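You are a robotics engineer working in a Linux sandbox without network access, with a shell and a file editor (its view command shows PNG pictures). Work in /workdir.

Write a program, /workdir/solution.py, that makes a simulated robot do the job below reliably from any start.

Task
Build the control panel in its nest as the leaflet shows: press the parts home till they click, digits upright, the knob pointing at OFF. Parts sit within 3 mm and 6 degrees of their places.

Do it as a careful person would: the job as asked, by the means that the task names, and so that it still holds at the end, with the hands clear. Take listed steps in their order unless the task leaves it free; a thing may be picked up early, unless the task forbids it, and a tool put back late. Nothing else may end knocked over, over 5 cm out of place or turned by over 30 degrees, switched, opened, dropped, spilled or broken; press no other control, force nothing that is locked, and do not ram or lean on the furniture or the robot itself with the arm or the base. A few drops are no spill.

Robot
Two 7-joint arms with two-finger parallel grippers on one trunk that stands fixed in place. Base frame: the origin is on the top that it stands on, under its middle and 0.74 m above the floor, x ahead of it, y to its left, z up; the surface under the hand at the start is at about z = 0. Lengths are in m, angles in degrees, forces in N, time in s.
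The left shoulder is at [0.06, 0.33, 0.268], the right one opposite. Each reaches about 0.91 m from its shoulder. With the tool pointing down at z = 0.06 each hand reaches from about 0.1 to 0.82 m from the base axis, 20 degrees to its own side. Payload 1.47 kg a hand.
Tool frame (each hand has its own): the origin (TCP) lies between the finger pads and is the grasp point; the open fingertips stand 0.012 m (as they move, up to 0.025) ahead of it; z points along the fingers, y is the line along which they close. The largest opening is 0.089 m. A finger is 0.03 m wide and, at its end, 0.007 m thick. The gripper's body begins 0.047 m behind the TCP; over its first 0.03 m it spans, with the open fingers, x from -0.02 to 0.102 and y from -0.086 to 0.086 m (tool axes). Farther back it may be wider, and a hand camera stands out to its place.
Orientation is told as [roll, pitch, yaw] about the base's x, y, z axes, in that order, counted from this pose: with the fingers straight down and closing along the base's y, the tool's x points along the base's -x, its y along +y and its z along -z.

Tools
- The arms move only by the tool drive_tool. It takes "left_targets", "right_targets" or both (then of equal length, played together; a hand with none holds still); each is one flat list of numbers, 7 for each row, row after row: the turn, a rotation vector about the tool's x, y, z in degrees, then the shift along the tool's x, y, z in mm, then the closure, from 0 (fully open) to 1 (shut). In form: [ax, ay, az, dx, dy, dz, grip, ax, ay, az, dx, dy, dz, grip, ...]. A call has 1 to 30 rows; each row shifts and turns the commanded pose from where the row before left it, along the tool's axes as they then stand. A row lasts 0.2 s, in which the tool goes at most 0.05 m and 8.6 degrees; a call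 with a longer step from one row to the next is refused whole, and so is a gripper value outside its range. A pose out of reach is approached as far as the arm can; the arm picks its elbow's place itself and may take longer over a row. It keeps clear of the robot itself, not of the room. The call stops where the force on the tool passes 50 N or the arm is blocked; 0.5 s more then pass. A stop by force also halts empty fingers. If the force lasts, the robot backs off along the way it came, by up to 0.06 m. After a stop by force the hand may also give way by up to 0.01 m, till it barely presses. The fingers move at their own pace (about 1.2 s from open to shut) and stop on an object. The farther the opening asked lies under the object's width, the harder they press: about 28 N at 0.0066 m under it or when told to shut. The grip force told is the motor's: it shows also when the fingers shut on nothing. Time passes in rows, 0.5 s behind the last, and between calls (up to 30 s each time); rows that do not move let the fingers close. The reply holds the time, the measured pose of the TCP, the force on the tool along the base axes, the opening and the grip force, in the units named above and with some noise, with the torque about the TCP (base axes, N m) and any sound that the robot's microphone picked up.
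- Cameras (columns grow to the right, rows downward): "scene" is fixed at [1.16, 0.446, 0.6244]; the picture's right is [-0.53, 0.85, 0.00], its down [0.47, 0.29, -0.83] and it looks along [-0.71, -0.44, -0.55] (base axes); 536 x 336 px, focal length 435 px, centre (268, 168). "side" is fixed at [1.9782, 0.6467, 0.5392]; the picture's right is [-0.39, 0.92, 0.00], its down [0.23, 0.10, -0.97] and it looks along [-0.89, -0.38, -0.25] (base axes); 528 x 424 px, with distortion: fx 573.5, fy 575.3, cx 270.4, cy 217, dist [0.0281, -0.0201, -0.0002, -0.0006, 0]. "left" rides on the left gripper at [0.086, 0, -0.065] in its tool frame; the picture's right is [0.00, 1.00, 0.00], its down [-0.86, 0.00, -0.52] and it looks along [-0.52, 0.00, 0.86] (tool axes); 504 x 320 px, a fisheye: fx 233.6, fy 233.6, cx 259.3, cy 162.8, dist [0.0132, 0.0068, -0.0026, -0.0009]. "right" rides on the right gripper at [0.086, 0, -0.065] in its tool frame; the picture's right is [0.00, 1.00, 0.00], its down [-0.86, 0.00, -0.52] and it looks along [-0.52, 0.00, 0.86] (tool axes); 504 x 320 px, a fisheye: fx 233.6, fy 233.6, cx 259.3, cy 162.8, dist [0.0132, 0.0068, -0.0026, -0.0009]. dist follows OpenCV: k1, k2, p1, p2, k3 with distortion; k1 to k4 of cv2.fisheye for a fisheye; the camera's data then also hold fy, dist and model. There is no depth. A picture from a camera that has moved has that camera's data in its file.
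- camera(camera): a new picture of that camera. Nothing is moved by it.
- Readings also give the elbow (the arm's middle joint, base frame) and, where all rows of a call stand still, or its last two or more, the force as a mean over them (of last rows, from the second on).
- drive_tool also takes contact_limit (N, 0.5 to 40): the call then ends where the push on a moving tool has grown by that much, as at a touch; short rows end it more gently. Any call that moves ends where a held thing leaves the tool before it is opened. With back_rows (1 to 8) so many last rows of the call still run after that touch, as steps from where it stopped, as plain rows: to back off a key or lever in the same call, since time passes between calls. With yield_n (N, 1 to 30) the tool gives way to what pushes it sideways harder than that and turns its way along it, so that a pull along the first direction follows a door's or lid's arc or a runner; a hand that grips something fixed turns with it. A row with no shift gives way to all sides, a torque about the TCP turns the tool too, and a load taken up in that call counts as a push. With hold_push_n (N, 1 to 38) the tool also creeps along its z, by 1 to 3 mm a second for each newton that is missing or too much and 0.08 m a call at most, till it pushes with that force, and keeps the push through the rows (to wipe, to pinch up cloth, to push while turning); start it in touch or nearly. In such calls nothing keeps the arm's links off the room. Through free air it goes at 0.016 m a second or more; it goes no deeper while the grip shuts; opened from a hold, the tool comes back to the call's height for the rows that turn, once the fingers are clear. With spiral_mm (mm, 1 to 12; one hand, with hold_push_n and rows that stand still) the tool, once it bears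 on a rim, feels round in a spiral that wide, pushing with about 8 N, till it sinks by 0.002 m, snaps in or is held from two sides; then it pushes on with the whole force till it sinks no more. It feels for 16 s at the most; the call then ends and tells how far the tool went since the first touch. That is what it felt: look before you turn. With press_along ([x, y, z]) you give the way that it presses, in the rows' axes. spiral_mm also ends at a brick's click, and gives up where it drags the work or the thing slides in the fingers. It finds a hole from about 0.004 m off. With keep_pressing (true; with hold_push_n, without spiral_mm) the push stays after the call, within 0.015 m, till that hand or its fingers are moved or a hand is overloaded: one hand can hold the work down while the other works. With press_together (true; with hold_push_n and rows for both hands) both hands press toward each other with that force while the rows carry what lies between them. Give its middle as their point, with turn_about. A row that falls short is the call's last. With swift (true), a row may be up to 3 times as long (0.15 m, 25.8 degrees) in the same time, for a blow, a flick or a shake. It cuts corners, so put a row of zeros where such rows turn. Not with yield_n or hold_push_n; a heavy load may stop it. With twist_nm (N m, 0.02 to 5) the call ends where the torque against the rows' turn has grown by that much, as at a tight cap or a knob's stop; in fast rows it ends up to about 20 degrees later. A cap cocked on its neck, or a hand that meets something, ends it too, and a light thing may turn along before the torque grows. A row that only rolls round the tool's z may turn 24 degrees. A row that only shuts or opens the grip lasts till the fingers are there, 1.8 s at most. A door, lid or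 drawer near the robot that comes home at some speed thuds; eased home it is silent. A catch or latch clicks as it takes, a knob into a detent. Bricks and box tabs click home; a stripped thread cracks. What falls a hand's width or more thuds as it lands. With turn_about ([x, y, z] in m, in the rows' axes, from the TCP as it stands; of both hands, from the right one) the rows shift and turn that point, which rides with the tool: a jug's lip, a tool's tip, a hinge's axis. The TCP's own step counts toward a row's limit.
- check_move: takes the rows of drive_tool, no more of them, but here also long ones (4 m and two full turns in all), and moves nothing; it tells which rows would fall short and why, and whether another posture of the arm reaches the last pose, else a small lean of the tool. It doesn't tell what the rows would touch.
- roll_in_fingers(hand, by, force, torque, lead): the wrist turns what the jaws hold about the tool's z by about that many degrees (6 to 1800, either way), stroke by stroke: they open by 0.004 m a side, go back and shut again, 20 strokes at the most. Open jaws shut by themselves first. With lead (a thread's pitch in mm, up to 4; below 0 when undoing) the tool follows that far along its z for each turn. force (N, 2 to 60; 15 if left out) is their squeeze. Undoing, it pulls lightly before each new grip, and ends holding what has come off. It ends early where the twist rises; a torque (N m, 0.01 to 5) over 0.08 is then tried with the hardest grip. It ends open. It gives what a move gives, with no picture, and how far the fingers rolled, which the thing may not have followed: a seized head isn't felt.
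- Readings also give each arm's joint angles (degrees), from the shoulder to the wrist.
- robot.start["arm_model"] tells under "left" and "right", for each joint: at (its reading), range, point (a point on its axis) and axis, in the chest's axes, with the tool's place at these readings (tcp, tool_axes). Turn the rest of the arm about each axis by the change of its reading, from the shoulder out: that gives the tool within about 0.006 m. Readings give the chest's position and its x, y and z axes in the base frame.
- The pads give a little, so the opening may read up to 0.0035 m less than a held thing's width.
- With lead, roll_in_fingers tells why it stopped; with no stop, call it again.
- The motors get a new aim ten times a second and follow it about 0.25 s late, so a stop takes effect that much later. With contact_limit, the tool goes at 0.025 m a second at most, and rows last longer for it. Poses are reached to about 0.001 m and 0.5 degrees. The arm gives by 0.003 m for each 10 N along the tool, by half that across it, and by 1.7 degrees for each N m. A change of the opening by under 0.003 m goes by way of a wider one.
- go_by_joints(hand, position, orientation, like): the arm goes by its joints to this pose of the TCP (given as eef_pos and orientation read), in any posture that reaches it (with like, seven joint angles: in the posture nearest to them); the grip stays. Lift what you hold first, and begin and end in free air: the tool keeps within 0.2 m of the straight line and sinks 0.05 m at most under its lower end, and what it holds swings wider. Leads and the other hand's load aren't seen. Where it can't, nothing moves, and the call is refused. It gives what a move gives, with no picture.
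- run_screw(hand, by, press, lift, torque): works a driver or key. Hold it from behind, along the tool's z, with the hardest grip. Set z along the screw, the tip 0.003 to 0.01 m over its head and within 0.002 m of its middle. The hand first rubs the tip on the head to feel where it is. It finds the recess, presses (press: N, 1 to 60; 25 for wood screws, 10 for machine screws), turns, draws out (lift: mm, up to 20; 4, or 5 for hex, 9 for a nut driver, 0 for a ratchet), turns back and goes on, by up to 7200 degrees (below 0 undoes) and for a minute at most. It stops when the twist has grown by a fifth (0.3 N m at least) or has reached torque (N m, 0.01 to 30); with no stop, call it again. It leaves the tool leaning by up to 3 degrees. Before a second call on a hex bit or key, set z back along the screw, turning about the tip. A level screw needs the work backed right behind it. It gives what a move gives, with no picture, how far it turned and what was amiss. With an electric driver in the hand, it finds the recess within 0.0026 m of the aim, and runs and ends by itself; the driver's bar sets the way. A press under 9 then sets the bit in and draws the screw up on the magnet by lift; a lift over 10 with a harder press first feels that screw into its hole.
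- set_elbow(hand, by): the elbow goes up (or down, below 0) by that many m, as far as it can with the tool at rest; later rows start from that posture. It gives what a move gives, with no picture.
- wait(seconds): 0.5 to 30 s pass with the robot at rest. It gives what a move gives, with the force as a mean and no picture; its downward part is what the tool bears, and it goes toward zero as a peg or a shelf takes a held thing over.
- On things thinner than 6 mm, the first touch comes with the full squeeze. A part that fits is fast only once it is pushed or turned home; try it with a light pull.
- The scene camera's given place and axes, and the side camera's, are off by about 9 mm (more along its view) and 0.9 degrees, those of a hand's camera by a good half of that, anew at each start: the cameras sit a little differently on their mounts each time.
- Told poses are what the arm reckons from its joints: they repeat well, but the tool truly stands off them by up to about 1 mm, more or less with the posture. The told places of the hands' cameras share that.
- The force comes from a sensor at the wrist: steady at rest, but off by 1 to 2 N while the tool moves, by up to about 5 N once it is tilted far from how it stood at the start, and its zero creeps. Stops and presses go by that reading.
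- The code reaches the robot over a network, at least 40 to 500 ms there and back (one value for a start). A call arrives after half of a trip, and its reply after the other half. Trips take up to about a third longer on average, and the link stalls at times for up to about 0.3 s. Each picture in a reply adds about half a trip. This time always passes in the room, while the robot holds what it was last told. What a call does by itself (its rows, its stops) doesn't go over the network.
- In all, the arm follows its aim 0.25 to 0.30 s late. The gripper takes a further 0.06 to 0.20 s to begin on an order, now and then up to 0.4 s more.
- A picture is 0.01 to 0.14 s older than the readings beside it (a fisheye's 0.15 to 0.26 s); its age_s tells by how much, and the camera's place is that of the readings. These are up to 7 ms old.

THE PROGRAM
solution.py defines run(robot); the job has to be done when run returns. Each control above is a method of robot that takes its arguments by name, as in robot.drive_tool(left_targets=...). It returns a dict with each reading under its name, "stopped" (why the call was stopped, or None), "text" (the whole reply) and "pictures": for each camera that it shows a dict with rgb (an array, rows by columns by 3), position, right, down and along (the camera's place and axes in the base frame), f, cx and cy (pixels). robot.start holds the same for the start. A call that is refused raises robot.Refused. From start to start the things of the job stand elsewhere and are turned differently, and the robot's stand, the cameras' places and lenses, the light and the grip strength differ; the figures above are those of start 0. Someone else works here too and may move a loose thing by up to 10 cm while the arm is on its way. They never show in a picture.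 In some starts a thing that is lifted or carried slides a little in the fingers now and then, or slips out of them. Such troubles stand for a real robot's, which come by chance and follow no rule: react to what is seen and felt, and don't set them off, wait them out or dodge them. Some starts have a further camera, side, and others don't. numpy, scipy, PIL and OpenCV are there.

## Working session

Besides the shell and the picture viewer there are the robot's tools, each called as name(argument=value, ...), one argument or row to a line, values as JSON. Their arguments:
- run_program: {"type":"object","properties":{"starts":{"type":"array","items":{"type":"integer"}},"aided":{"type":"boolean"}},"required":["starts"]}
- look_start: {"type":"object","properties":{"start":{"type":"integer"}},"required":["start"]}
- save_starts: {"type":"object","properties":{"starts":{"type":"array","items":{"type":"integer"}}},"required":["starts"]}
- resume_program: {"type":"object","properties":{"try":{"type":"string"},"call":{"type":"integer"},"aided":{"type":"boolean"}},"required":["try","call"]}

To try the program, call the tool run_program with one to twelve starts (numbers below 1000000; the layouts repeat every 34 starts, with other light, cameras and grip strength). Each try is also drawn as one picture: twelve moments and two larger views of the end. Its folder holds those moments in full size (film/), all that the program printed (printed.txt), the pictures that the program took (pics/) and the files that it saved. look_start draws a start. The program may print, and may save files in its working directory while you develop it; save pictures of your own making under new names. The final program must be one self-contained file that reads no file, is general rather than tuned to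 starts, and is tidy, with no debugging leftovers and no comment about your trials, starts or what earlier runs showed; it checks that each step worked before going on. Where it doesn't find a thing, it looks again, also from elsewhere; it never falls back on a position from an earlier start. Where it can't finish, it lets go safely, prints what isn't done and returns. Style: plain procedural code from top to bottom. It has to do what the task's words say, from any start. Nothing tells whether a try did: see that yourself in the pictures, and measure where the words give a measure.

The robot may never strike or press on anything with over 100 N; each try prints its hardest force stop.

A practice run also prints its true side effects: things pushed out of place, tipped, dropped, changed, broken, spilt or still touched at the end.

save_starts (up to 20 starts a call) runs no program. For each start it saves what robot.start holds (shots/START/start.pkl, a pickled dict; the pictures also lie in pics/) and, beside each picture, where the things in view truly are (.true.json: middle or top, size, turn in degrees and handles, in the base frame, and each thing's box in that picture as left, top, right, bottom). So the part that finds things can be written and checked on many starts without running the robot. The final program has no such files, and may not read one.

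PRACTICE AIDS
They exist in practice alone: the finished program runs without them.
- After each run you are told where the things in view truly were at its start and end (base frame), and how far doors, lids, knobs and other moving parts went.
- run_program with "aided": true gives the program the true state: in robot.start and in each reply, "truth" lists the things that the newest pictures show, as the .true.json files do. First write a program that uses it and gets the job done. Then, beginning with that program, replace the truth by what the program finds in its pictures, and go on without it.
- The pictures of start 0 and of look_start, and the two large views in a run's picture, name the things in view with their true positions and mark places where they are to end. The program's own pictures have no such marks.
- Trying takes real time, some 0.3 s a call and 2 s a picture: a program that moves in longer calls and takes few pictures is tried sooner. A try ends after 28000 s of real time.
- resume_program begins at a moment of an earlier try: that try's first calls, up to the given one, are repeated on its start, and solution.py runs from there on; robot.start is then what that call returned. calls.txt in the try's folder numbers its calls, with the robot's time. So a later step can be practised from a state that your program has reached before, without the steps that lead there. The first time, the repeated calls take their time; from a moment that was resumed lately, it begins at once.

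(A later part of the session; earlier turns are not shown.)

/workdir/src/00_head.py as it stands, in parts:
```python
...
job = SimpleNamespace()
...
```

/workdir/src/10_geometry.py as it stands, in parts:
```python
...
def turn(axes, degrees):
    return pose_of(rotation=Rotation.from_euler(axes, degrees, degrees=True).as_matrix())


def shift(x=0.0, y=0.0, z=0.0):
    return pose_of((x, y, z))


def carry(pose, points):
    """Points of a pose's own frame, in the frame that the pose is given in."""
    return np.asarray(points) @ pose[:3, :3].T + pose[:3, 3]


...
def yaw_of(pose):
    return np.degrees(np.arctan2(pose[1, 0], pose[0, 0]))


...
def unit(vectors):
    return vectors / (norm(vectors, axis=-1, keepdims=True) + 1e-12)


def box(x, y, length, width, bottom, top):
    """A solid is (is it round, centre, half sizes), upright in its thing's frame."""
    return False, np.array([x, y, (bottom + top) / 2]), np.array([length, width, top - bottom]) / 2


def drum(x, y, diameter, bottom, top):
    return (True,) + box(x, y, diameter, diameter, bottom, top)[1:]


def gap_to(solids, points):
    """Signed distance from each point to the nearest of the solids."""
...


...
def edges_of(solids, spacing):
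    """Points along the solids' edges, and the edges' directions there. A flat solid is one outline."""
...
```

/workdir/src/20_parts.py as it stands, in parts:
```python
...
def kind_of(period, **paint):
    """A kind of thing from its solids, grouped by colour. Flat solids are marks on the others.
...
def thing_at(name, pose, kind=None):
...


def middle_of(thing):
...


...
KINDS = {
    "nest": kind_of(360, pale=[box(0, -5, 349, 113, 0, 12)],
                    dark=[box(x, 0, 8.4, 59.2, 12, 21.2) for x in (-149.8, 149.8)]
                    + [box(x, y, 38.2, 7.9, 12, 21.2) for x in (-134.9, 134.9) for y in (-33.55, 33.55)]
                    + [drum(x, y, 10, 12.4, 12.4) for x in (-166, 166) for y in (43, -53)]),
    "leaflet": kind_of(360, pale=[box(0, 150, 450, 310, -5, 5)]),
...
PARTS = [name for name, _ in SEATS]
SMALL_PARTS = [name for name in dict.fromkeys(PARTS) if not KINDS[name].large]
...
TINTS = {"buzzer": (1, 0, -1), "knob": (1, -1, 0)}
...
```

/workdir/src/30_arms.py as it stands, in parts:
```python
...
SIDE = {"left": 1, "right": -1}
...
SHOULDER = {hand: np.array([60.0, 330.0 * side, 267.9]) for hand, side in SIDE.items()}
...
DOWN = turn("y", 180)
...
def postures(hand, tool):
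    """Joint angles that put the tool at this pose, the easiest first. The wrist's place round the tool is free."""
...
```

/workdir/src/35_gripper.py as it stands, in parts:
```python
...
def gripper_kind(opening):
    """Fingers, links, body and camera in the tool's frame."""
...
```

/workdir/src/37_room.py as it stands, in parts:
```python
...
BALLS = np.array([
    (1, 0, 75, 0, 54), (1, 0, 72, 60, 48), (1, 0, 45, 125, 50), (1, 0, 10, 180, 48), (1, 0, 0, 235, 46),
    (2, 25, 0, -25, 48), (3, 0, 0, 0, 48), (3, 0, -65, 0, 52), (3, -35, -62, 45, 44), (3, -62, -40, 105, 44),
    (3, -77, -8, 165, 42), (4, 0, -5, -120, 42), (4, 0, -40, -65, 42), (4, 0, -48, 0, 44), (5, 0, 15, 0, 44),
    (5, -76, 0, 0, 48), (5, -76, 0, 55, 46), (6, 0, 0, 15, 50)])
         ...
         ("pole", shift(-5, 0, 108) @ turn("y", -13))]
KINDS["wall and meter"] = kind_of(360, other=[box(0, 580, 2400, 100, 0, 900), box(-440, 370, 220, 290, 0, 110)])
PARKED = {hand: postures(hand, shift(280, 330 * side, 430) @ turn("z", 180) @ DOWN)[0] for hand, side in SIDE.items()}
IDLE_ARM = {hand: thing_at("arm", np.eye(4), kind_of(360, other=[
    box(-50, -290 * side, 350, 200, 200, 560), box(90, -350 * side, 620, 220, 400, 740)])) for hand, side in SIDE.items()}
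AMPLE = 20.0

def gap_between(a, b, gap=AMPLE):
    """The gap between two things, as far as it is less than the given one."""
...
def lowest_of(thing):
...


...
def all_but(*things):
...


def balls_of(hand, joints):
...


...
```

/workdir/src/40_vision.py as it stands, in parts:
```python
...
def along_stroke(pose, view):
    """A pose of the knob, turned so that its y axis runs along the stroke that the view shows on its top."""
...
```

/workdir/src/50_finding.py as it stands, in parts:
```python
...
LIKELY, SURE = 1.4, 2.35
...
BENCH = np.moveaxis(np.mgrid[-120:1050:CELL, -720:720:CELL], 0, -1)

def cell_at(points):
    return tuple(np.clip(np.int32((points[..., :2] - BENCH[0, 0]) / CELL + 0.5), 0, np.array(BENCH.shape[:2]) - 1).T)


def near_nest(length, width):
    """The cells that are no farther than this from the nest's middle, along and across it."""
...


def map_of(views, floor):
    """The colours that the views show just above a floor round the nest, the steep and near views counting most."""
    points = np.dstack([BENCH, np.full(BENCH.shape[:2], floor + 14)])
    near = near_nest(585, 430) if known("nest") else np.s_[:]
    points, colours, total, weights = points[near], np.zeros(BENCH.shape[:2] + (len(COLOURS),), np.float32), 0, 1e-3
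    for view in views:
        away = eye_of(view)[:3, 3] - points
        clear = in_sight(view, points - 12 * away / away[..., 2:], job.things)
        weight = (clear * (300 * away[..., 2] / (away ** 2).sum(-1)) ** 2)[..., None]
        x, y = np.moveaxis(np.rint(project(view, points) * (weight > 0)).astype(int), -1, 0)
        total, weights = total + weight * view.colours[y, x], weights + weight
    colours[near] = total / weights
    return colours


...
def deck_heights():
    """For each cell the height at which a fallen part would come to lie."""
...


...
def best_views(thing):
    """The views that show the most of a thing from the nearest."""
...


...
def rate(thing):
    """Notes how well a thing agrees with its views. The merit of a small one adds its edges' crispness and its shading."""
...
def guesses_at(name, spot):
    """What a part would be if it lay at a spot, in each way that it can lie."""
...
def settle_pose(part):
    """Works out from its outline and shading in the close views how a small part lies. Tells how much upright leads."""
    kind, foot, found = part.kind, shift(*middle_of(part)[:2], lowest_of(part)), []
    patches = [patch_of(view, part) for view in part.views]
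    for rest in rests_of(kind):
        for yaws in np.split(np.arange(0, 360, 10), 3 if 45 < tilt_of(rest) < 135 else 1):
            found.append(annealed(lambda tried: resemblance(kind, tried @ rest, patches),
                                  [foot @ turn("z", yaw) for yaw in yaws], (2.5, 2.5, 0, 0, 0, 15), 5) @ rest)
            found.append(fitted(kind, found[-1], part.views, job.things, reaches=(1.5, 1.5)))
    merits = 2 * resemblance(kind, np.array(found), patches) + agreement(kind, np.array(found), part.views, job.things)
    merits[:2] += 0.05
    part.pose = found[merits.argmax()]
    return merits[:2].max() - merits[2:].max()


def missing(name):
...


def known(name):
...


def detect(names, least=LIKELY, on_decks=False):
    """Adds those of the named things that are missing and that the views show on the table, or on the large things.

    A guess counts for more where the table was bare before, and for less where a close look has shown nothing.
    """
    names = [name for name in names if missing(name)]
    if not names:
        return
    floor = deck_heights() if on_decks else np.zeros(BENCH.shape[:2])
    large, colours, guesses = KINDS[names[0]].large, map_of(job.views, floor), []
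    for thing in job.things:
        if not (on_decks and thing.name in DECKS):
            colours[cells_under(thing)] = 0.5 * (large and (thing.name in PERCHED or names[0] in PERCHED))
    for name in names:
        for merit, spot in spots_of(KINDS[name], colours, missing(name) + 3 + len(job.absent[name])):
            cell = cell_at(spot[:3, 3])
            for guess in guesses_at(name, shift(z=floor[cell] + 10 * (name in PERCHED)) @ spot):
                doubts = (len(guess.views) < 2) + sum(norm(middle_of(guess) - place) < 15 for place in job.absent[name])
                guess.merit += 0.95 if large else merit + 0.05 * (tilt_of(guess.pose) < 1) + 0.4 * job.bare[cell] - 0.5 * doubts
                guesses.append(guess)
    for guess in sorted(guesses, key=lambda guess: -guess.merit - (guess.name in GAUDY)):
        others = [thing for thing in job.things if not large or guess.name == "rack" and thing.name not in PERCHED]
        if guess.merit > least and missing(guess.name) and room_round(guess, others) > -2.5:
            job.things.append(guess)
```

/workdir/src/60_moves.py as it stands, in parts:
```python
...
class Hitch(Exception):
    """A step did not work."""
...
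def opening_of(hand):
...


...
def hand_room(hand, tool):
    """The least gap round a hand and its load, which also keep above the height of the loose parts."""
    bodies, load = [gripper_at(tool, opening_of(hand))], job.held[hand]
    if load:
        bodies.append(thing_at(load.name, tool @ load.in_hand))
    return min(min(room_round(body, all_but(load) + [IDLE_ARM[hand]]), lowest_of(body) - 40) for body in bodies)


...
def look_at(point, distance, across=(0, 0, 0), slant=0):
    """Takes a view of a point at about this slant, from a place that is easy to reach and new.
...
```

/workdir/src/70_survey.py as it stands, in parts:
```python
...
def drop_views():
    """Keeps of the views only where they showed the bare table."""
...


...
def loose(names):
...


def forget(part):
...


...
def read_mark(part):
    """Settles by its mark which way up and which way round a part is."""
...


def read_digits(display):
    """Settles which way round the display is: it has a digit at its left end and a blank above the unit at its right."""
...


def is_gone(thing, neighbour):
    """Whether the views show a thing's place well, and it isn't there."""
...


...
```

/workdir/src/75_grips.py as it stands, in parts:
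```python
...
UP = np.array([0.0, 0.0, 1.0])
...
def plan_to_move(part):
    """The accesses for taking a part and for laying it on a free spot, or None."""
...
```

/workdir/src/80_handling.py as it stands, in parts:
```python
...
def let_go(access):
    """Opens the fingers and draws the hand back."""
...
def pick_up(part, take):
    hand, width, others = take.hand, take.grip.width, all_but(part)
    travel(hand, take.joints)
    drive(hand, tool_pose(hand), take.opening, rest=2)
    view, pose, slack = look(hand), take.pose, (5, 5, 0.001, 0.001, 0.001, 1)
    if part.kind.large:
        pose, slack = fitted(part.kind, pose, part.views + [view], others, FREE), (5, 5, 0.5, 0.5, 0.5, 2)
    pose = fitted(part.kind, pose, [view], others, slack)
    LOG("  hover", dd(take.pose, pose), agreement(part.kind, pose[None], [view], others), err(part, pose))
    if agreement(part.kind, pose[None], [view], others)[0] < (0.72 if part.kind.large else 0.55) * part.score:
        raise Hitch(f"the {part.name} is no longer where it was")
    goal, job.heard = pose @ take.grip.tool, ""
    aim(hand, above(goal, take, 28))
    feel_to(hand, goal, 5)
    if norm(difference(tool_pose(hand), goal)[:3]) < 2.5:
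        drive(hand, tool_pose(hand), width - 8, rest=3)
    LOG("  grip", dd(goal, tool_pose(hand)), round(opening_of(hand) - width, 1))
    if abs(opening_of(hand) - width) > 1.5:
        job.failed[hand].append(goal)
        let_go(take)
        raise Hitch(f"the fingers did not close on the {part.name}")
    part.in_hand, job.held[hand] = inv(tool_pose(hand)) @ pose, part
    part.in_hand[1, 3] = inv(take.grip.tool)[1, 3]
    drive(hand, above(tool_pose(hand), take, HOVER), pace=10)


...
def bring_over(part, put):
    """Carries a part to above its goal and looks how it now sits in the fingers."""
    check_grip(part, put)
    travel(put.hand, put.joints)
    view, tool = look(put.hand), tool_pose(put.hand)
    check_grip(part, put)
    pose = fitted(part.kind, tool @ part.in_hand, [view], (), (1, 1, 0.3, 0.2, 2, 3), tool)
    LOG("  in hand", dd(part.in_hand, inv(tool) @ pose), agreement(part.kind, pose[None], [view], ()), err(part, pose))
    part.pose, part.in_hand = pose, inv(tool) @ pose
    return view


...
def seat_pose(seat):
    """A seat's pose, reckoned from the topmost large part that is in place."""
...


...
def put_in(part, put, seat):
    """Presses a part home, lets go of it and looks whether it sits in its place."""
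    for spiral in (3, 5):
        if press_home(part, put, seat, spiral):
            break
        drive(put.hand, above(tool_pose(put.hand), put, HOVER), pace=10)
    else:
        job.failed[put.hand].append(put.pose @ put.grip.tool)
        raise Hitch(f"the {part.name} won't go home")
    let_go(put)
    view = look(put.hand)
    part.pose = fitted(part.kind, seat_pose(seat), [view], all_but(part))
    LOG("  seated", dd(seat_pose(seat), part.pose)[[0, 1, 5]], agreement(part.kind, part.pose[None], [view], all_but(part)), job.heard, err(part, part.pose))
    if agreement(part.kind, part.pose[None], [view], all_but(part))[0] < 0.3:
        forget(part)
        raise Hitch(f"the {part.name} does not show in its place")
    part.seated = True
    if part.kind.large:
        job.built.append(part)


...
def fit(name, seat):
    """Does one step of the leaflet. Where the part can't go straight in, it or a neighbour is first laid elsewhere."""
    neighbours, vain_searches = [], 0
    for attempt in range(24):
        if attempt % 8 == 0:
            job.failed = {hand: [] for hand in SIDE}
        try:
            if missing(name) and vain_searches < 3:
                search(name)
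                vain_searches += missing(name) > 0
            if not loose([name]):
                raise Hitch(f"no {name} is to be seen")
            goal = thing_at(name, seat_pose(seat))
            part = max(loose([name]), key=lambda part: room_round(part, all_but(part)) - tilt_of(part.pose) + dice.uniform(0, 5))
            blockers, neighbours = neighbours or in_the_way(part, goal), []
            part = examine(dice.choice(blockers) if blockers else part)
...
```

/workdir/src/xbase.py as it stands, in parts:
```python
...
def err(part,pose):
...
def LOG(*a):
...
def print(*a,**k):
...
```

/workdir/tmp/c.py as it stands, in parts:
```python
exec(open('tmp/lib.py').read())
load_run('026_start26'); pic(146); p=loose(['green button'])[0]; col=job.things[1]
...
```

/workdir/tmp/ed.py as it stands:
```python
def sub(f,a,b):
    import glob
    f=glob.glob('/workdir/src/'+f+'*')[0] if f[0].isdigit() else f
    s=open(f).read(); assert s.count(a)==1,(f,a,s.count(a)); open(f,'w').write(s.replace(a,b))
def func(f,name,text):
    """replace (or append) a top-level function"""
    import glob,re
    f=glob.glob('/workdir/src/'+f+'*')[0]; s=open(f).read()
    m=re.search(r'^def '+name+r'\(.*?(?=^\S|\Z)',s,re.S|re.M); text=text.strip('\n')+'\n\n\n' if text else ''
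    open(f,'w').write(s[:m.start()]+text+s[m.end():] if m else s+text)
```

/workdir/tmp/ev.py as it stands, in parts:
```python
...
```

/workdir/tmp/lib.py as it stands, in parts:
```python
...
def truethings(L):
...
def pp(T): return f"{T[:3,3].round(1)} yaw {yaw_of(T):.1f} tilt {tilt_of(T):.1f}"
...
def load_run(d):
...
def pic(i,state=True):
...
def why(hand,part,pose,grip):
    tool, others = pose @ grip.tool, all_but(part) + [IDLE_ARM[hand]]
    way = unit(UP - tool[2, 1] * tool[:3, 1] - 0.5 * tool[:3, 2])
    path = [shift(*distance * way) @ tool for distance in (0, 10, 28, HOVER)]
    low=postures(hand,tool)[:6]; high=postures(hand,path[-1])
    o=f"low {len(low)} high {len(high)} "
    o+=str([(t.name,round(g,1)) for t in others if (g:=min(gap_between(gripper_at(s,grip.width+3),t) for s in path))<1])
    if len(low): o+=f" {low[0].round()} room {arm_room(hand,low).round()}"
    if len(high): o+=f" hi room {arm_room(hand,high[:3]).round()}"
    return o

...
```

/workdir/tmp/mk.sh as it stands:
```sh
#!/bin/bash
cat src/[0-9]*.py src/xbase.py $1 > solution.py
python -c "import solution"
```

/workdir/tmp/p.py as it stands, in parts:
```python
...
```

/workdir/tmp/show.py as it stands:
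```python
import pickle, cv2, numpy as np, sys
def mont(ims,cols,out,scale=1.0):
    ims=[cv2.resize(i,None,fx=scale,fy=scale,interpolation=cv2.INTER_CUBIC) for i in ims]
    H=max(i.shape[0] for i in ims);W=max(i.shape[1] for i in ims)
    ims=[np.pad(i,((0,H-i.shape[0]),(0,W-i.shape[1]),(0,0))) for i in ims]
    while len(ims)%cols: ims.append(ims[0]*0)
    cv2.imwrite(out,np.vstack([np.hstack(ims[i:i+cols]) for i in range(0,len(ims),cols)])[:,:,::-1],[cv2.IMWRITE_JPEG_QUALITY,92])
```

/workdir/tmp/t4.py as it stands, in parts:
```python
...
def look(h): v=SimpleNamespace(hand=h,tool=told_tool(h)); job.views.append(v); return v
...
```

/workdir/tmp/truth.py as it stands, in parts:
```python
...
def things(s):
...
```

```bash
cd /workdir && cat > tmp/c2.py <<'E'
exec(open('tmp/lib.py').read()); import re
F=shift(60,-330)@turn('z',66)
for l in open('runs/028_start26/printed.txt'):
    w=l.split()
    if len(w)!=9: continue
    h,op,yaw,lean=w[0],*map(int,w[1:4]); o=[]
    for z,s in zip((28,36,50,70,100),w[4:]):
        d=int(re.match(r'\d+',s)[0]); T=F@shift(d,0,z)@turn('y',lean)@turn('z',yaw)@DOWN; S=gripper_kind(op).solids
        r=[]
        for part in (S[:4],S[4:]):
            P=carry(T,edges_of(part,2)[0]); D=norm(P[:,:2]-(60,-330),axis=1); r.append(f'{D.min():.0f}@{P[D.argmin(),2]:.0f}')
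        q=postures(h,T)
        if len(q): B=balls_of(h,q[0])[0]; D=(norm(B[:,:2]-(60,-330),axis=1)-BALLS[:,4])+1000*(B[:,2]>330); D[:9]=1e4; r.append(f'b{D.argmin()}:{D.min():.0f}')
        o.append(s+' '+' '.join(r))
    if (h,op)!=('left',22) or lean<30: print(h[0],op,yaw,lean,' | '.join(o[i] for i in (0,1,2,4)))
E
python tmp/c2.py
```

```text
r 22 180 0 180j 165@45 121@97 | 180j 165@53 121@105 | 175j 160@67 116@119 | 140j 125@117 81@169
r 22 180 15 110j 90@8 71@110 | 105j 85@16 66@118 | 95j 75@30 56@132 | 106 86@80 67@182 b17:91
r 22 180 30 89 65@14 72@117 b13:91 | 94 70@22 77@125 b13:104 | 100 76@36 83@139 b14:114 | 100 76@86 83@189 b17:117
r 22 180 45 90 63@21 93@44 b17:135 | 99 72@29 102@52 b17:144 | 102 75@43 105@66 b17:147 | 100 73@93 103@116 b17:145
r 22 180 60 96 68@29 103@43 b17:163 | 104 76@37 111@51 b17:171 | 104 76@51 111@65 b17:171 | 98 70@101 105@115 b17:165
r 22 0 0 206 191@45 93@132 b14:104 | 210 195@53 97@140 b12:68 | 209 194@67 96@154 b14:107 | 180 165@117 67@204 b17:130
r 22 0 15 150 130@8 54@107 b13:83 | 150 130@16 54@115 b14:101 | 146 126@30 50@129 b13:79 | 146 126@80 50@179 b17:131
r 22 0 30 138 113@14 66@129 b13:140 | 135 110@22 63@137 b17:152 | 130 105@36 58@151 b17:147 | 130 105@86 58@201 b17:147
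r 22 0 45 90 63@21 46@144 b17:135 | 98 71@29 54@152 b17:143 | 103 76@43 59@166 b17:148 | 130 102@93 86@216 b17:175
r 22 0 60 96 68@29 84@151 b17:163 | 104 76@37 92@159 b17:171 | 104 76@51 92@173 b17:171 | 110 82@101 98@223 b17:177
r 22 90 0 180j 157@46 126@97 | 170j 147@54 116@186 | 175j 152@68 121@200 | 140j 117@82 86@250
r 22 90 15 138j 111@17 100@66 b12:66 | 139j 112@25 101@74 b12:66 | 112 85@39 74@88 | 113 86@89 75@138 b17:98
r 22 90 30 104 75@24 77@75 b14:118 | 103 74@32 76@83 b14:117 | 104 75@46 77@97 b14:118 | 101 72@96 74@147 b17:118
r 22 90 45 102 72@23 88@61 b17:147 | 102 72@31 88@69 b17:147 | 104 74@45 90@83 b17:149 | 100 70@95 86@133 b17:145
r 22 90 60 101 70@31 96@63 b17:168 | 104 73@39 99@71 b17:171 | 104 73@53 99@85 b17:171 | 94 63@103 89@135 b17:161
l 22 180 0 164j 149@45 105@97 b17:114 | 164j 149@53 105@105 b17:114 | 164j 149@67 105@119 b17:114 | 165j 150@117 106@169 b17:115
l 22 180 15 104j 84@8 65@110 b17:89 | 105j 85@16 66@118 b17:90 | 109j 89@30 70@132 b17:94 | 137j 117@80 98@182 b17:122
l 22 0 0 173 158@45 60@132 b17:123 | 173 158@53 60@140 b17:123 | 173 158@67 60@154 b17:123 | 171j 156@117 58@204 b17:121
l 22 0 15 146 126@8 50@107 b17:131 | 146 126@16 50@115 b17:131 | 146 126@30 50@129 b17:131 | 152j 132@80 56@179 b17:137
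l 22 90 0 164j 141@46 110@178 b17:114 | 164j 141@54 110@186 b17:114 | 164j 141@68 110@200 b17:114 | 179j 156@118 125@250 b17:129
l 22 90 15 124 97@17 86@66 b17:109 | 123 96@25 85@74 b17:108 | 114j 87@39 76@88 b17:99 | 135j 108@89 97@138 b17:120
l 60 180 0 163j 151@49 104@97 b17:113 | 164j 152@57 105@105 b17:114 | 164j 152@71 105@119 b17:114 | 164j 152@121 105@169 b17:114
l 60 180 15 103j 89@13 64@110 b17:88 | 105j 91@21 66@118 b17:90 | 109j 94@35 70@132 b17:94 | 137j 121@85 98@182 b17:122
l 60 180 30 88 72@18 71@117 b17:105 | 93 76@25 76@125 b17:110 | 96 79@39 79@139 b17:113 | 105j 87@89 88@189 b17:122
l 60 180 45 89 71@24 96@119 b17:134 | 97 78@32 104@127 b17:142 | 99 80@46 106@141 b17:144 | 92 74@96 99@191 b17:137
l 60 180 60 95 76@30 109@45 b17:162 | 99 80@39 113@53 b17:166 | 99 80@53 113@67 b17:166 | 91 72@102 106@117 b17:158
l 60 0 0 173 161@49 60@132 b17:123 | 173 161@57 60@140 b17:123 | 173 161@71 60@154 b17:123 | 171j 159@121 58@204 b17:121
l 60 0 15 147 131@13 51@107 b17:132 | 147 131@21 51@115 b17:132 | 147 131@35 51@129 b17:132 | 151j 135@85 55@179 b17:136
l 60 0 30 115 97@17 43@129 b17:132 | 115 97@25 43@137 b17:132 | 115 97@39 43@151 b17:132 | 164j 144@89 92@201 b17:181
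l 60 0 45 89 71@24 45@144 b17:134 | 97 78@32 53@152 b17:142 | 99 80@46 55@166 b17:144 | 136j 115@96 92@216 b17:181
l 60 0 60 95 76@30 83@151 b17:162 | 99 80@39 87@159 b17:166 | 99 80@53 87@173 b17:166 | 100j 81@103 88@223 b17:167
l 60 90 0 164j 122@50 98@79 b17:114 | 164j 122@58 98@87 b17:114 | 164j 122@72 98@101 b17:114 | 178j 136@122 112@151 b17:128
l 60 90 15 130 86@26 74@75 b17:115 | 125 81@34 69@83 b17:110 | 125 81@48 69@97 b17:110 | 135j 91@98 79@147 b17:120
l 60 90 30 119 76@37 77@88 b17:136 | 119 76@45 77@96 b17:136 | 119 76@59 77@110 b17:136 | 109 66@109 67@160 b17:126
l 60 90 45 115 74@39 90@77 b17:160 | 115 74@47 90@85 b17:160 | 115 74@61 90@99 b17:160 | 105 64@111 80@149 b17:150
l 60 90 60 111 74@50 100@82 b17:178 | 111 74@58 100@90 b17:178 | 111 74@72 100@104 b17:178 | 100 63@122 89@154 b17:167
```

```bash
cd /workdir && cat > tmp/e.py <<'E'
from ed import *
sub('37','''box(0, 580, 2400, 100, 0, 900)''','''box(0, 555, 2400, 100, 0, 900)''')
sub('37','''(2, 25, 0, -25, 48), (3, 0, 0, 0, 48)''','''(2, 25, 0, -25, 54), (3, 0, 0, 0, 56)''')
sub('37','''AMPLE = 20.0''','''# The robot keeps its hands this far from its own columns.
KEEP_OUT = thing_at("column", np.eye(4), kind_of(360, other=[
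    drum(60, y, *sizes) for y in (-330, 330) for sizes in ((144, 26, 325), (158, 42, 100))]))
AMPLE = 20.0''')
sub('60','''all_but(load) + [IDLE_ARM[hand]])''','''all_but(load) + [IDLE_ARM[hand], KEEP_OUT])''')
sub('75','''all_but(part) + [IDLE_ARM[hand]]
    way = unit(UP - tool[2, 1] * tool[:3, 1] - 0.5 * tool[:3, 2])''','''all_but(part) + [IDLE_ARM[hand], KEEP_OUT]
    headroom = gap_to(KEEP_OUT.kind.solids, tool[:3, 3]) > 50
    way = unit(headroom * (UP - tool[2, 1] * tool[:3, 1]) - 0.5 * tool[:3, 2])''')
sub('80','''(1, 1, 0.3, 0.2, 2, 3), tool)
''','''(1, 1, 0.3, 0.2, 2, 3), tool)
    if part.name == "knob":
        pose = along_stroke(pose, view)
''')
sub('80','''    part.seated = True
''','''    if part.name == "knob" and abs(yaw_of(inv(seat_pose(seat)) @ along_stroke(part.pose, view))) > 6:
        print("The knob is on, but it does not point at OFF.")
    if part.name == "knob": print("KNOB", round(yaw_of(inv(seat_pose(seat)) @ along_stroke(part.pose, view)), 1))  # LOG(
    part.seated = True
''')
E
PYTHONPATH=tmp python tmp/e.py && python tmp/p.py "026_start26,146,green button" "026_start26,146,window" "026_start26,146,red button"; grep -n "RING\|GREY\|HITCH\|merit\|found\|STOCK" runs/026_start33/log.txt | cut -c1-420 | tail -32; grep -n "RING" runs/026_start26/log.txt | cut -c1-150
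```

```text
026_start26,146,green button [  91.9 -258.7   -0. ] yaw 168.3 tilt 0.0 ('right', '[ 100.7 -241.4   30.4] yaw 63.3 tilt 150.0', '[370.7 112.7  30.4] yaw 45.0 tilt 150.0') 16
026_start26,146,green button fit
026_start26,146,window [  64.9 -161.9    0. ] yaw -153.5 tilt 0.0 ('right', '[  62.3 -156.6   28.7] yaw -63.5 tilt 165.0', '[483.9  53.9  28.7] yaw -30.0 tilt 165.0') 6
026_start26,146,window fit
026_start26,146,red button [ 190.7 -164.     7. ] yaw 77.2 tilt 90.0 ('left', '[ 219.6 -170.6   26.8] yaw 167.2 tilt 120.0', '[357.   79.2  30.1] yaw -90.0 tilt 150.0') 4
026_start26,146,red button fit
67:358/75 RING [402.1 150.4 -0. ] yaw -155.3 tilt 0.0 0.87 2.19 647 | true [-0.1 0.6 0. ] tilt 0/0
81:425/87 STOCK tray[129 65]0:1.84 green[162 234]0:3.12 red b[26 122]0:3.10 windo[352 245]180:2.70 grey [263 271]0:2.66 grey [239 136]0:2.60 grey [229 -15]0:2.57 grey [318 72]0:2.48 knob[167 -27]0:2.38 grey [350 -72]0:1.98 rack[257 -120]0:1.74 rack[542 -128]0:1.67 missing []
82:432/89 GREY BUTTON [263.7 271. 0. ] yaw 63.9 tilt 0.0 0.61 1.65 778 | true [-0.7 0. -0. ] tilt 0/0
89:459/94 GREY BUTTON [239.5 135.8 -0. ] yaw 32.7 tilt 0.0 0.63 1.68 822 | true [-0.5 0.2 0. ] tilt 0/0
97:494/101  merit 1.06 [349.7 -61.6 7. ] yaw 0.6 tilt 90.0 | true [0.2 -0.4 -0. ] tilt 90/90
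98:494/101 HITCH the grey button is not where it was
99:574/119  found 17 [('[1030.8 -114.8 0. ] yaw 179.2 tilt 0.0', np.float64(1.87))] False | true [-587.8 130.8 40. ] tilt 0/0
100:583/121  merit 0.8 [1035.2 -107.1 7. ] yaw -98.4 tilt 90.0 | true [-583.3 121.8 42. ] tilt 0/90
101:583/121 HITCH the grey button is not where it was
102:692/149 GREY BUTTON [229.3 -14.5 -0. ] yaw -85.3 tilt 0.0 0.59 1.39 1462 | true [-0.3 -0.5 0. ] tilt 0/0
109:780/170  found 17 [('[229.3 -14.5 -0. ] yaw -100.8 tilt 0.0', np.float64(1.89))] False | true [88.7 86.5 0. ] tilt 0/0
110:787/172  merit 0.8 [237.9 -15.4 7. ] yaw 90.0 tilt 90.0 | true [71.1 87.4 2. ] tilt 0/90
111:787/172 HITCH the grey button is not where it was
112:846/186 HITCH the right arm was stopped on its way
113:919/200 HITCH the right arm was stopped on its way
114:1020/221  found 20 [('[1011.6 -43.7 -0. ] yaw 89.6 tilt 0.0', np.float64(1.87))] False | true [-568.6 59.7 40. ] tilt 0/0
115:1027/223  merit 0.75 [1015.1 -30.3 7. ] yaw 43.7 tilt 90.0 | true [-578.3 52.8 42. ] tilt 0/90
116:1027/223 HITCH the grey button is not where it was
117:1147/251  merit 1.08 [317.9 69.2 -0. ] yaw 119.2 tilt 0.0 | true [0.1 2.8 0. ] tilt 0/0
118:1147/251 HITCH the grey button is not where it was
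119:1219/267  found 15 [('[719.1 18.1 18. ] yaw 143.3 tilt 180.0', np.float64(2.05))] False | true [-276.1 -2.1 40. ] tilt 0/180
121:1229/269  merit 0.16 [700.9 25.7 7. ] yaw 116.7 tilt 90.0 | true [-266. -13.8 42. ] tilt 0/90
122:1229/269 HITCH the grey button is not where it was
123:1305/290  found 20 [('[-123. 258.5 0. ] yaw -121.6 tilt 0.0', np.float64(1.69))] False | true [441. -186.5 -0. ] tilt 0/0
124:1317/292  merit 0.17 [-131.2 259.  7. ] yaw 112.6 tilt 90.0 | true [440.9 -190.5 2. ] tilt 0/90
125:1317/292 HITCH the grey button is not where it was
126:1377/305  found 12 [('[721.7 -1.3 18. ] yaw 148.3 tilt 180.0', np.float64(2.14))] False | true [-278.7 17.3 40. ] tilt 0/180
127:1384/307 GREY BUTTON [318.2 69.6 -0. ] yaw -72.1 tilt 0.0 0.53 1.36 3708 | true [-0.2 2.4 0. ] tilt 0/0
129:1390/308 HITCH the grey button is no longer where it was
130:1400/310 GREY BUTTON [318.3 71.7 -0. ] yaw -145.1 tilt 0.0 0.66 1.72 3737 | true [-0.3 0.3 0. ] tilt 0/0
137:1428/315  merit 0.15 [729.6 -1.8 18. ] yaw -173.3 tilt 180.0 | true [-286.6 17.8 40. ] tilt 0/180
138:1428/315 HITCH the grey button is not where it was
68:391/79 RING [148.9 386.6 -0. ] yaw 81.5 tilt 0.0 0.78 2.06 750 | true [0.1 0.4 0. ] tilt 0/0
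72:408/82 RING [148.7 386.3 -0. ] yaw 37.0 tilt 0.0 0.82 2.14 789 | true [0.3 0.7 0. ] tilt 0/0
77:435/85 RING [149. 386.7 -0. ] yaw 70.9 tilt 0.0 0.78 2.0 835 | true [0. 0.3 0. ] tilt 0/0
83:460/89 RING [474.9 135.8 -0. ] yaw 137.8 tilt 0.0 0.8 2.16 885 | true [0.1 0.2 0. ] tilt 0/0
```

```bash
cd /workdir && python tmp/p.py "026_start26,79,ring"; cat tmp/z.py; python tmp/z.py 026_start33 "[97,98,99,100,101,102,103,104]" 350 -71 7 45
```

```text
026_start26,79,ring [148.9 386.6  -0. ] yaw 81.5 tilt 0.0 ('left', '[158.4 393.6  34. ] yaw 36.5 tilt 150.0', '[480.6  68.9  34. ] yaw -165.0 tilt 150.0') 8
026_start26,79,ring fit
# usage: z.py run "idx" x y z [half] -> crops round a point, raw on top, model below
exec(open('tmp/lib.py').read()); load_run(sys.argv[1])
idx=eval(sys.argv[2]); P=np.array([float(a) for a in sys.argv[3:6]]); h=int(sys.argv[6]) if len(sys.argv)>6 else 24; sc=max(2,120//h)
R=[[],[]]
for i in idx:
    v=pic(i); x,y=project(v,P[None])[0].round().astype(int); x=np.clip(x,h,504-h); y=np.clip(y,h,320-h)
    for k in (0,1): R[k].append(draw(job.things[4:]*k,v,sc,(x-h,y-h,x+h,y+h)))
cv2.imwrite('tmp/a.jpg',np.vstack([np.hstack(r) for r in R])[...,::-1],[1,92])
```

View /workdir/tmp/a.jpg

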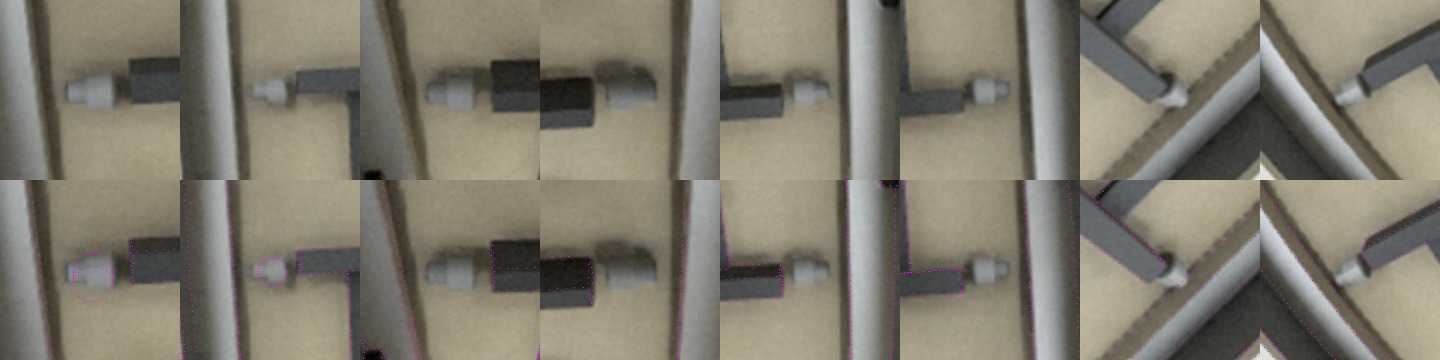

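```bash
cd /workdir && cat > tmp/c.py <<'E'
exec(open('tmp/lib.py').read()); import re
run='026_start33'; load_run(run); V=[pic(j,False) for j in range(17)]; pic(100); job.views=V; job.bare[:]=0; drop_views()
p=thing_at('grey button',shift(349.7,-61.6,7)@turn('x',90)); job.things=[t for t in job.things if norm(middle_of(t)-middle_of(p))>10]+[p]; print(middle_of(p))
pl=plan_to_move(p); print(pl and (pl[0].hand,pp(pl[0].pose@pl[0].grip.tool),pl[0].opening,pl[0].cost,pp(pl[1].pose@pl[1].grip.tool),pp(pl[1].pose)))
E
python tmp/c.py; cat tmp/truth.py | head -30; cat tmp/t6.py; cat runs/02[3-6]*/log.txt | grep " merit " | cut -c1-120
```

```text
[349.7 -70.6   7. ]
('left', '[349.7 -68.6  26.3] yaw 90.0 tilt 180.0', np.float64(20.0), np.float64(2.1428465782270516), '[376.7 199.   26.3] yaw 30.0 tilt 180.0', '[382.8 202.5   7. ] yaw -60.0 tilt 90.0')
import json,glob,collections
def things(s):
    out=[]
    for f in glob.glob(f'/workdir/shots/{s}/pics/*.true.json'):
        for t in json.load(open(f))['things']:
            if not any(o['name']==t['name'] and o.get('centre')==t.get('centre') for o in out): out.append(t)
    return out
if __name__=='__main__':
    by=collections.defaultdict(list)
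    for s in range(34):
        for t in things(s): by[t['name']].append((s,t))
    for n,l in by.items():
        import numpy as np
        c=np.array([t['centre'] for s,t in l])
        print(n,len(l),set(tuple(t['size']) for s,t in l),'x',c[:,0].min(),c[:,0].max(),'y',c[:,1].min(),c[:,1].max(),'z',sorted(collections.Counter(c[:,2].tolist()).items()))
        print('   tilt',sorted(collections.Counter(t['tilt'] for s,t in l).items()), set(k for s,t in l for k in t))
# close looks (pairs of successive views with empty hands aimed at a small part) against the truth
exec(open('tmp/lib.py').read())
import re
def cases(d):
  for l in open(d+'/log.txt'):
    m=re.match(r'\d+/(\d+) (?:([A-Z ]+) \[|HITCH the (.*) is not where)',l)
    if m and (n:=(m[2] or m[3]).lower()) in SMALL_PARTS: yield int(m[1]),n
def one(d):
  load_run(d); out=[]
  for i,n in cases(d):
    T=[t for t in truethings(PICS[i-1]['truth'] or []) if t.name==n]
    if not T: continue
    job.views=[pic(i-2),pic(i-1)]
    off=lambda t:sum(norm(project(v,middle_of(t)[None])-(259,130)) for v in job.views)
    t=min(T,key=off)
    if off(t)>110 or (t.tilt<10 and i%int(sys.argv[2])): continue
    job.things=all_but(min(loose([n]),key=off)); t0=time.time()
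    p=max(guesses_at(n,shift(*middle_of(t)[:2]+float(sys.argv[3])*unit(dice.normal(0,2,2)))),key=lambda g:g.merit)
    lead=settle_pose(p); rate(p); e=norm(middle_of(p)-middle_of(t))
    out.append(f"{d[14:]},{i} {n[:4]} {t.tilt}: m{p.merit:.2f} l{lead:.2f} e{e:.1f}"+(f" y{np.degrees(np.arctan2(p.pose[1,2],p.pose[0,2])):.0f}" if t.tilt==90 else '')+f' WRONG{tilt_of(p.pose):.0f}'*int(abs(tilt_of(p.pose)-t.tilt)>20))
  return ' | '.join(out)+(f' t{time.time()-t0:.1f}' if out else '')
from multiprocessing import Pool
print(*Pool(2).map(one,sorted(glob.glob('runs/'+sys.argv[1])),1),sep='\n')
81/22  merit 0.32 [545.4 176.4 0.3] yaw 43.9 tilt 0.2 | true [39.6 15.7 -0.3] tilt 0/0 yaw 2
389/78  merit 0.15 [395.1 254.6 -0. ] yaw -144.4 tilt 0.0 | true [36.9 10.4 0. ] tilt 0/0
156/33  merit 0.85 [674.4 -398.8 7. ] yaw -95.8 tilt 90.0 | true [-499.9 647.9 2. ] tilt 0/90
327/69  merit 0.09 [821.1 11. 21. ] yaw 106.5 tilt 90.0 | true [24.5 -94.7 -8. ] tilt 0/90
494/101  merit 1.06 [349.7 -61.6 7. ] yaw 0.6 tilt 90.0 | true [0.2 -0.4 -0. ] tilt 90/90
583/121  merit 0.8 [1035.2 -107.1 7. ] yaw -98.4 tilt 90.0 | true [-583.3 121.8 42. ] tilt 0/90
787/172  merit 0.8 [237.9 -15.4 7. ] yaw 90.0 tilt 90.0 | true [71.1 87.4 2. ] tilt 0/90
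1027/223  merit 0.75 [1015.1 -30.3 7. ] yaw 43.7 tilt 90.0 | true [-578.3 52.8 42. ] tilt 0/90
1147/251  merit 1.08 [317.9 69.2 -0. ] yaw 119.2 tilt 0.0 | true [0.1 2.8 0. ] tilt 0/0
1229/269  merit 0.16 [700.9 25.7 7. ] yaw 116.7 tilt 90.0 | true [-266. -13.8 42. ] tilt 0/90
1317/292  merit 0.17 [-131.2 259.  7. ] yaw 112.6 tilt 90.0 | true [440.9 -190.5 2. ] tilt 0/90
1428/315  merit 0.15 [729.6 -1.8 18. ] yaw -173.3 tilt 180.0 | true [-286.6 17.8 40. ] tilt 0/180
174/40  merit 0.22 [580.5 113.5 7. ] yaw -21.4 tilt 90.0 | true [17.6 73.4 2. ] tilt 0/90
```

```bash
cd /workdir && cat > tmp/c.py <<'E'
exec(open('tmp/lib.py').read()); import re
load_run('026_start33')
for i,pl in ((97,(350,-72)),(99,(350,-72)),(247,(318,72)),(249,(318,72)),(305,(318,72)),(147,(229,-15))):
    job.views=[pic(i+1),pic(i)]; job.things=[t for t in job.things if norm(middle_of(t)[:2]-pl)>10]
    print(i,[(round(g.merit,2),round(g.score,2)) for g in guesses_at('grey button',shift(*pl))])
P=[]
for s in range(34):
    for t in truethings(TR.things(s)):
        m=middle_of(t); P.append((min(norm(m[:2]-SHOULDER[h][:2]) for h in SIDE),*m[:2]))
print(np.max(P,0),np.min(P,0))
E
python tmp/c.py; cat runs/02[56]*/log.txt | grep -E "^[0-9/]+ (GREY|BUZZ|WIND|DISP|KNOB)" | sed 's/|.*//' | awk '{print $2,$(NF-1)}' | sort -k2 -n | head -12 | tr '\n' ' '; python tmp/z.py 026_start33 "[247,248,249,250,305,306,307]" 318 72 9 35
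```

```text
97 [(np.float64(1.15), np.float64(0.54)), (np.float64(1.04), np.float64(0.43)), (np.float64(1.13), np.float64(0.53))]
99 [(np.float64(0.83), np.float64(0.28)), (np.float64(0.86), np.float64(0.28)), (np.float64(0.83), np.float64(0.29))]
247 [(np.float64(0.0), np.float64(0.0)), (np.float64(0.0), np.float64(0.0)), (np.float64(0.0), np.float64(0.0))]
249 [(np.float64(1.42), np.float64(0.53)), (np.float64(1.17), np.float64(0.44)), (np.float64(1.11), np.float64(0.36))]
305 [(np.float64(1.62), np.float64(0.61)), (np.float64(1.1), np.float64(0.49)), (np.float64(1.26), np.float64(0.5))]
147 [(np.float64(1.4), np.float64(0.6)), (np.float64(0.87), np.float64(0.38)), (np.float64(0.89), np.float64(0.42))]
[867.24 897.   482.  ] [  78.79  -15.   -390.  ]
GREY 1.36 GREY 1.36 GREY 1.39 GREY 1.42 GREY 1.43 GREY 1.44 GREY 1.44 GREY 1.44 GREY 1.45 GREY 1.45 GREY 1.45 GREY 1.46 
```

View /workdir/tmp/a.jpg

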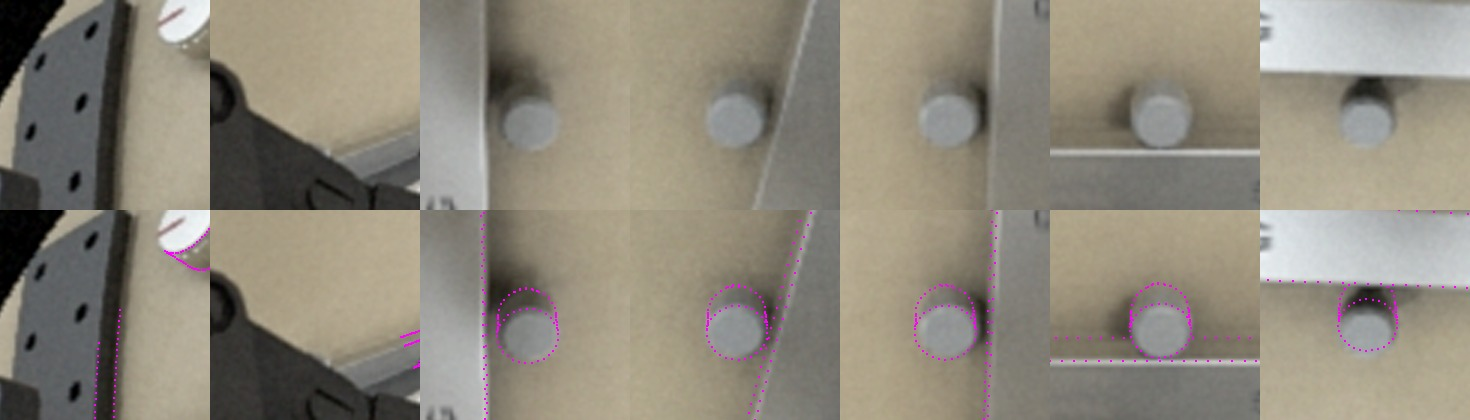

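```bash
cd /workdir && cat > tmp/e.py <<'E'
from ed import *
sub('50','''    part.pose = found[merits.argmax()]
    return''','''    given, merit, part.pose = part.pose, rate(part).merit, found[merits.argmax()]
    if given[:3, 2] @ part.pose[:3, 2] > 0.99 and merit > rate(part).merit:
        part.pose = given
    rate(part)
    return''')
sub('50','''    near = near_nest(585, 430) if known("nest") else np.s_[:]''','''    near = near_nest(585, 430) & IN_REACH if known("nest") else np.s_[:]''')
sub('50','''0, -1)


def cell_at''','''0, -1)
IN_REACH = norm(np.abs(BENCH) - SHOULDER["left"][:2], axis=-1) < 950


def cell_at''')
func('70','search','')
func('70','examine','''
def look_closely(supposed):
    """Takes a part off the list and two close views of its place. Returns the part as they show it, or None."""
    place, large = middle_of(supposed), supposed.kind.large
    for _ in range(2):
        look_at(place, 210 if large else 170, supposed.pose[:3, 0] * large)
    job.things = all_but(supposed)
    for thing in loose(PARTS):
        if gap_between(supposed, thing, 120) < 120 and is_gone(thing, supposed):
            forget(thing)
            LOG("  gone", thing.name, pp(thing.pose), err(thing, thing.pose))
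    spot = supposed.pose if large else shift(*place[:2], deck_heights()[cell_at(place)] * (lowest_of(supposed) > 2))
    part = max(guesses_at(supposed.name, spot), key=lambda guess: guess.merit)
    if part.merit > (0.55 if large else 1.0):
        return part
    LOG("  merit", round(part.merit, 2), pp(part.pose), err(part, part.pose))
    forget(supposed)
    return None


def search(name):
    """Looks over the bench, beginning where the part was seen last. Ever fainter hints get a close look."""
    nest, large = known("nest").pose, KINDS[name].large
    first = ([nest[:3, 3]] + job.absent[name])[-1] * (1, 1, 0)
    places = [first, first] + list(carry(nest, list(product(range(-450, 451, 180), (-300, -120, 50, 220), [0]))))
    drop_views()
    for count, place in enumerate(sorted(places, key=lambda place: norm(place - first))):
        look_at(place, 240)
        least = LIKELY if large else np.interp(count, (3, 14, len(places) - 1), (SURE, 1.8, LIKELY))
        for on_decks in [False] * (count > 0) + [True] * (count % 3 == 1 and not large):
            for hint in detect([name], least, on_decks):
                LOG("  hint", count, pp(hint.pose), round(hint.merit, 2), on_decks, err(hint, hint.pose))
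                if part := look_closely(hint):
                    job.things.append(part)
            if not missing(name):
                return


def examine(supposed):
    """Makes sure where and how a part lies. Returns the part as it is now seen."""
    name, large = supposed.name, supposed.kind.large
    drop_views()
    if not (part := look_closely(supposed)):
        detect([name], LIKELY if large else SURE)
        raise Hitch(f"the {name} is not where it was")
    if not large and settle_pose(part) < 0.05:
        for _ in range(2):
            look_at(middle_of(part), 170, slant=50)
        part.views = best_views(part)
        settle_pose(part)
    job.things.append(part)
    detect(SMALL_PARTS, SURE)
    if norm((middle_of(part) - middle_of(supposed))[:2]) > 14:
        raise Hitch(f"the {name} has been moved")
    if name in TINTS:
        read_mark(part)
    if name == "display":
        read_digits(part)
    return part
''')
sub('50','''    """Adds those of the named things that are missing and that the views show on the table, or on the large things.
''','''    """Adds and returns the missing things of these names that the views show on the table, or on the large things.
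''')
sub('50','''    names = [name for name in names if missing(name)]
    if not names:
        return
''','''    names, count = [name for name in names if missing(name)], len(job.things)
    if not names:
        return []
''')
sub('50','''            job.things.append(guess)
''','''            job.things.append(guess)
    return job.things[count:]
''')
sub('80','''        job.failed[hand].append(goal)
        let_go(take)
''','''        job.failed[hand].append(goal)
        if opening_of(hand) < width - 6.5:
            forget(part)
        let_go(take)
''')
sub('80','''vain_searches < 3:''','''vain_searches < (1 if loose([name]) else 3):''')
E
PYTHONPATH=tmp python tmp/e.py && tmp/mk.sh && cat tmp/t4.py tmp/fake.py
```

```text
# planner dry run on the surveyed layouts
exec(open('tmp/lib.py').read()); exec(open('tmp/ev.py').read())
def load(d):
  s=int(d.split('start')[1]); reset(s); f=f'tmp/all{s}.pkl'
  if os.path.exists(f): job.mount,job.offset,job.things=pickle.load(open(f,'rb'))
  else:
    V=job.views=views_of(d); job.mount,job.offset,job.things=pickle.load(open(f'tmp/big{s}.pkl','rb'))
    job.things=[t for t in job.things if t.name not in('leaflet','rack')]
    for t in job.things: t.kind=KINDS[t.name]
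    job.things+=[find_leaflet(known('nest').pose)]; detect(['rack']); detect(SMALL_PARTS)
    for t in job.things: t.views=[]
    pickle.dump((job.mount,job.offset,job.things),open(f,'wb'))
  for t in job.things:
    t.kind=KINDS[t.name]
    if 'button' not in t.name and tilt_of(t.pose)>80: t.pose=shift(*middle_of(t)[:2])@turn('z',yaw_of(t.pose))
  return s
exec(open('tmp/fake.py').read())
def look(h): v=SimpleNamespace(hand=h,tool=told_tool(h)); job.views.append(v); return v
def sim(p,take,put,o):
  try:
    job.views=[]; n=len(job.robot.log)
    for k in range(2):
      if not look_at(middle_of(p),210 if p.kind.large else 170,p.pose[:3,0]*p.kind.large): o.append('NOVIEW')
    h=take.hand; travel(h,take.joints); job.robot.w[h]=take.grip.width; note(job.robot.state()); p.in_hand=inv(take.grip.tool); job.held[h]=p
    travel(h,put.joints)
  except Hitch as e: o.append(f'HITCH {e}')
  job.held=dict.fromkeys(SIDE)
def one(d):
  s=load(d); N=known('nest').pose; o=[]; job.robot=Fake(job.read); job.robot.q=dict(PARKED); job.heard=''; note(job.robot.state())
  for name,seat in SEATS:
    for k in range(5):
      t0=time.time()
      C=[t for t in job.things if t.name==name and not t.seated]
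      if not C: o.append('?'+name); break
      p=C[0]; B=[t for t in all_but(p) if t.name in PARTS and not t.seated and gap_between(t,thing_at(name,N@seat))<8]
      pl=not B and plan_to_fit(p,N@seat)
      if pl: sim(p,*pl,o); p.pose=N@seat; p.seated=True; o.append(f"{name[:4]}:{pl[0].cost:.0f}+{pl[1].cost:.0f}"+f"({time.time()-t0:.0f}s)"*(time.time()-t0>3)); break
      if B: p=B[0]
      pl=plan_to_move(p)
      if not pl: o.append(f'STUCK {p.name} ({time.time()-t0:.0f}s)'); job.things=all_but(p); continue
      o.append(f"[{p.name[:4]} {tilt_of(p.pose):.0f}>{tilt_of(pl[1].pose):.0f} t{180-tilt_of(pl[0].pose@pl[0].grip.tool):.0f} {pl[0].cost:.0f}+{pl[1].cost:.0f} {time.time()-t0:.0f}s]"); sim(p,*pl,o); p.pose=pl[1].pose
      if 95<tilt_of(p.pose)<150: p.pose=shift(*middle_of(p)[:2])@turn('z',90+np.degrees(np.arctan2(p.pose[1,2],p.pose[0,2])))@rests_of(p.kind)[1]
  print(s,len(job.robot.log),*[x for x in o if ':' not in x],flush=True)
if __name__=='__main__':
  from multiprocessing import Pool
  R=Pool(2).map(one,sorted(glob.glob('runs/01[78]_*')),1)
class Fake:
    """kinematic stand-in for the robot"""
    class Refused(Exception): pass
    def __init__(s,start): s.start=start; s.q={h:np.array(start[h+'_joint angles']) for h in SIDE}; s.w={h:WIDEST for h in SIDE}; s.n=0; s.log=[]
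    def state(s):
        r={'stopped':None,'text':'','time':s.n}; s.n+=1
        for h in SIDE:
            T=link_poses(h,s.q[h])[0,-1]; r[h+'_eef_pos']=T[:3,3]/1000; r[h+'_orientation']=Rotation.from_matrix((T@DOWN)[:3,:3]).as_euler('xyz',degrees=True); r[h+'_joint angles']=s.q[h]; r[h+'_width']=s.w[h]/1000
        return r
    def go_by_joints(s,hand,position,orientation,like): s.log.append((hand,s.q[hand],np.array(like))); s.q[hand]=np.array(like); return s.state()
    def wait(s,seconds): return s.state()
    def camera(s,camera): return s.start
```

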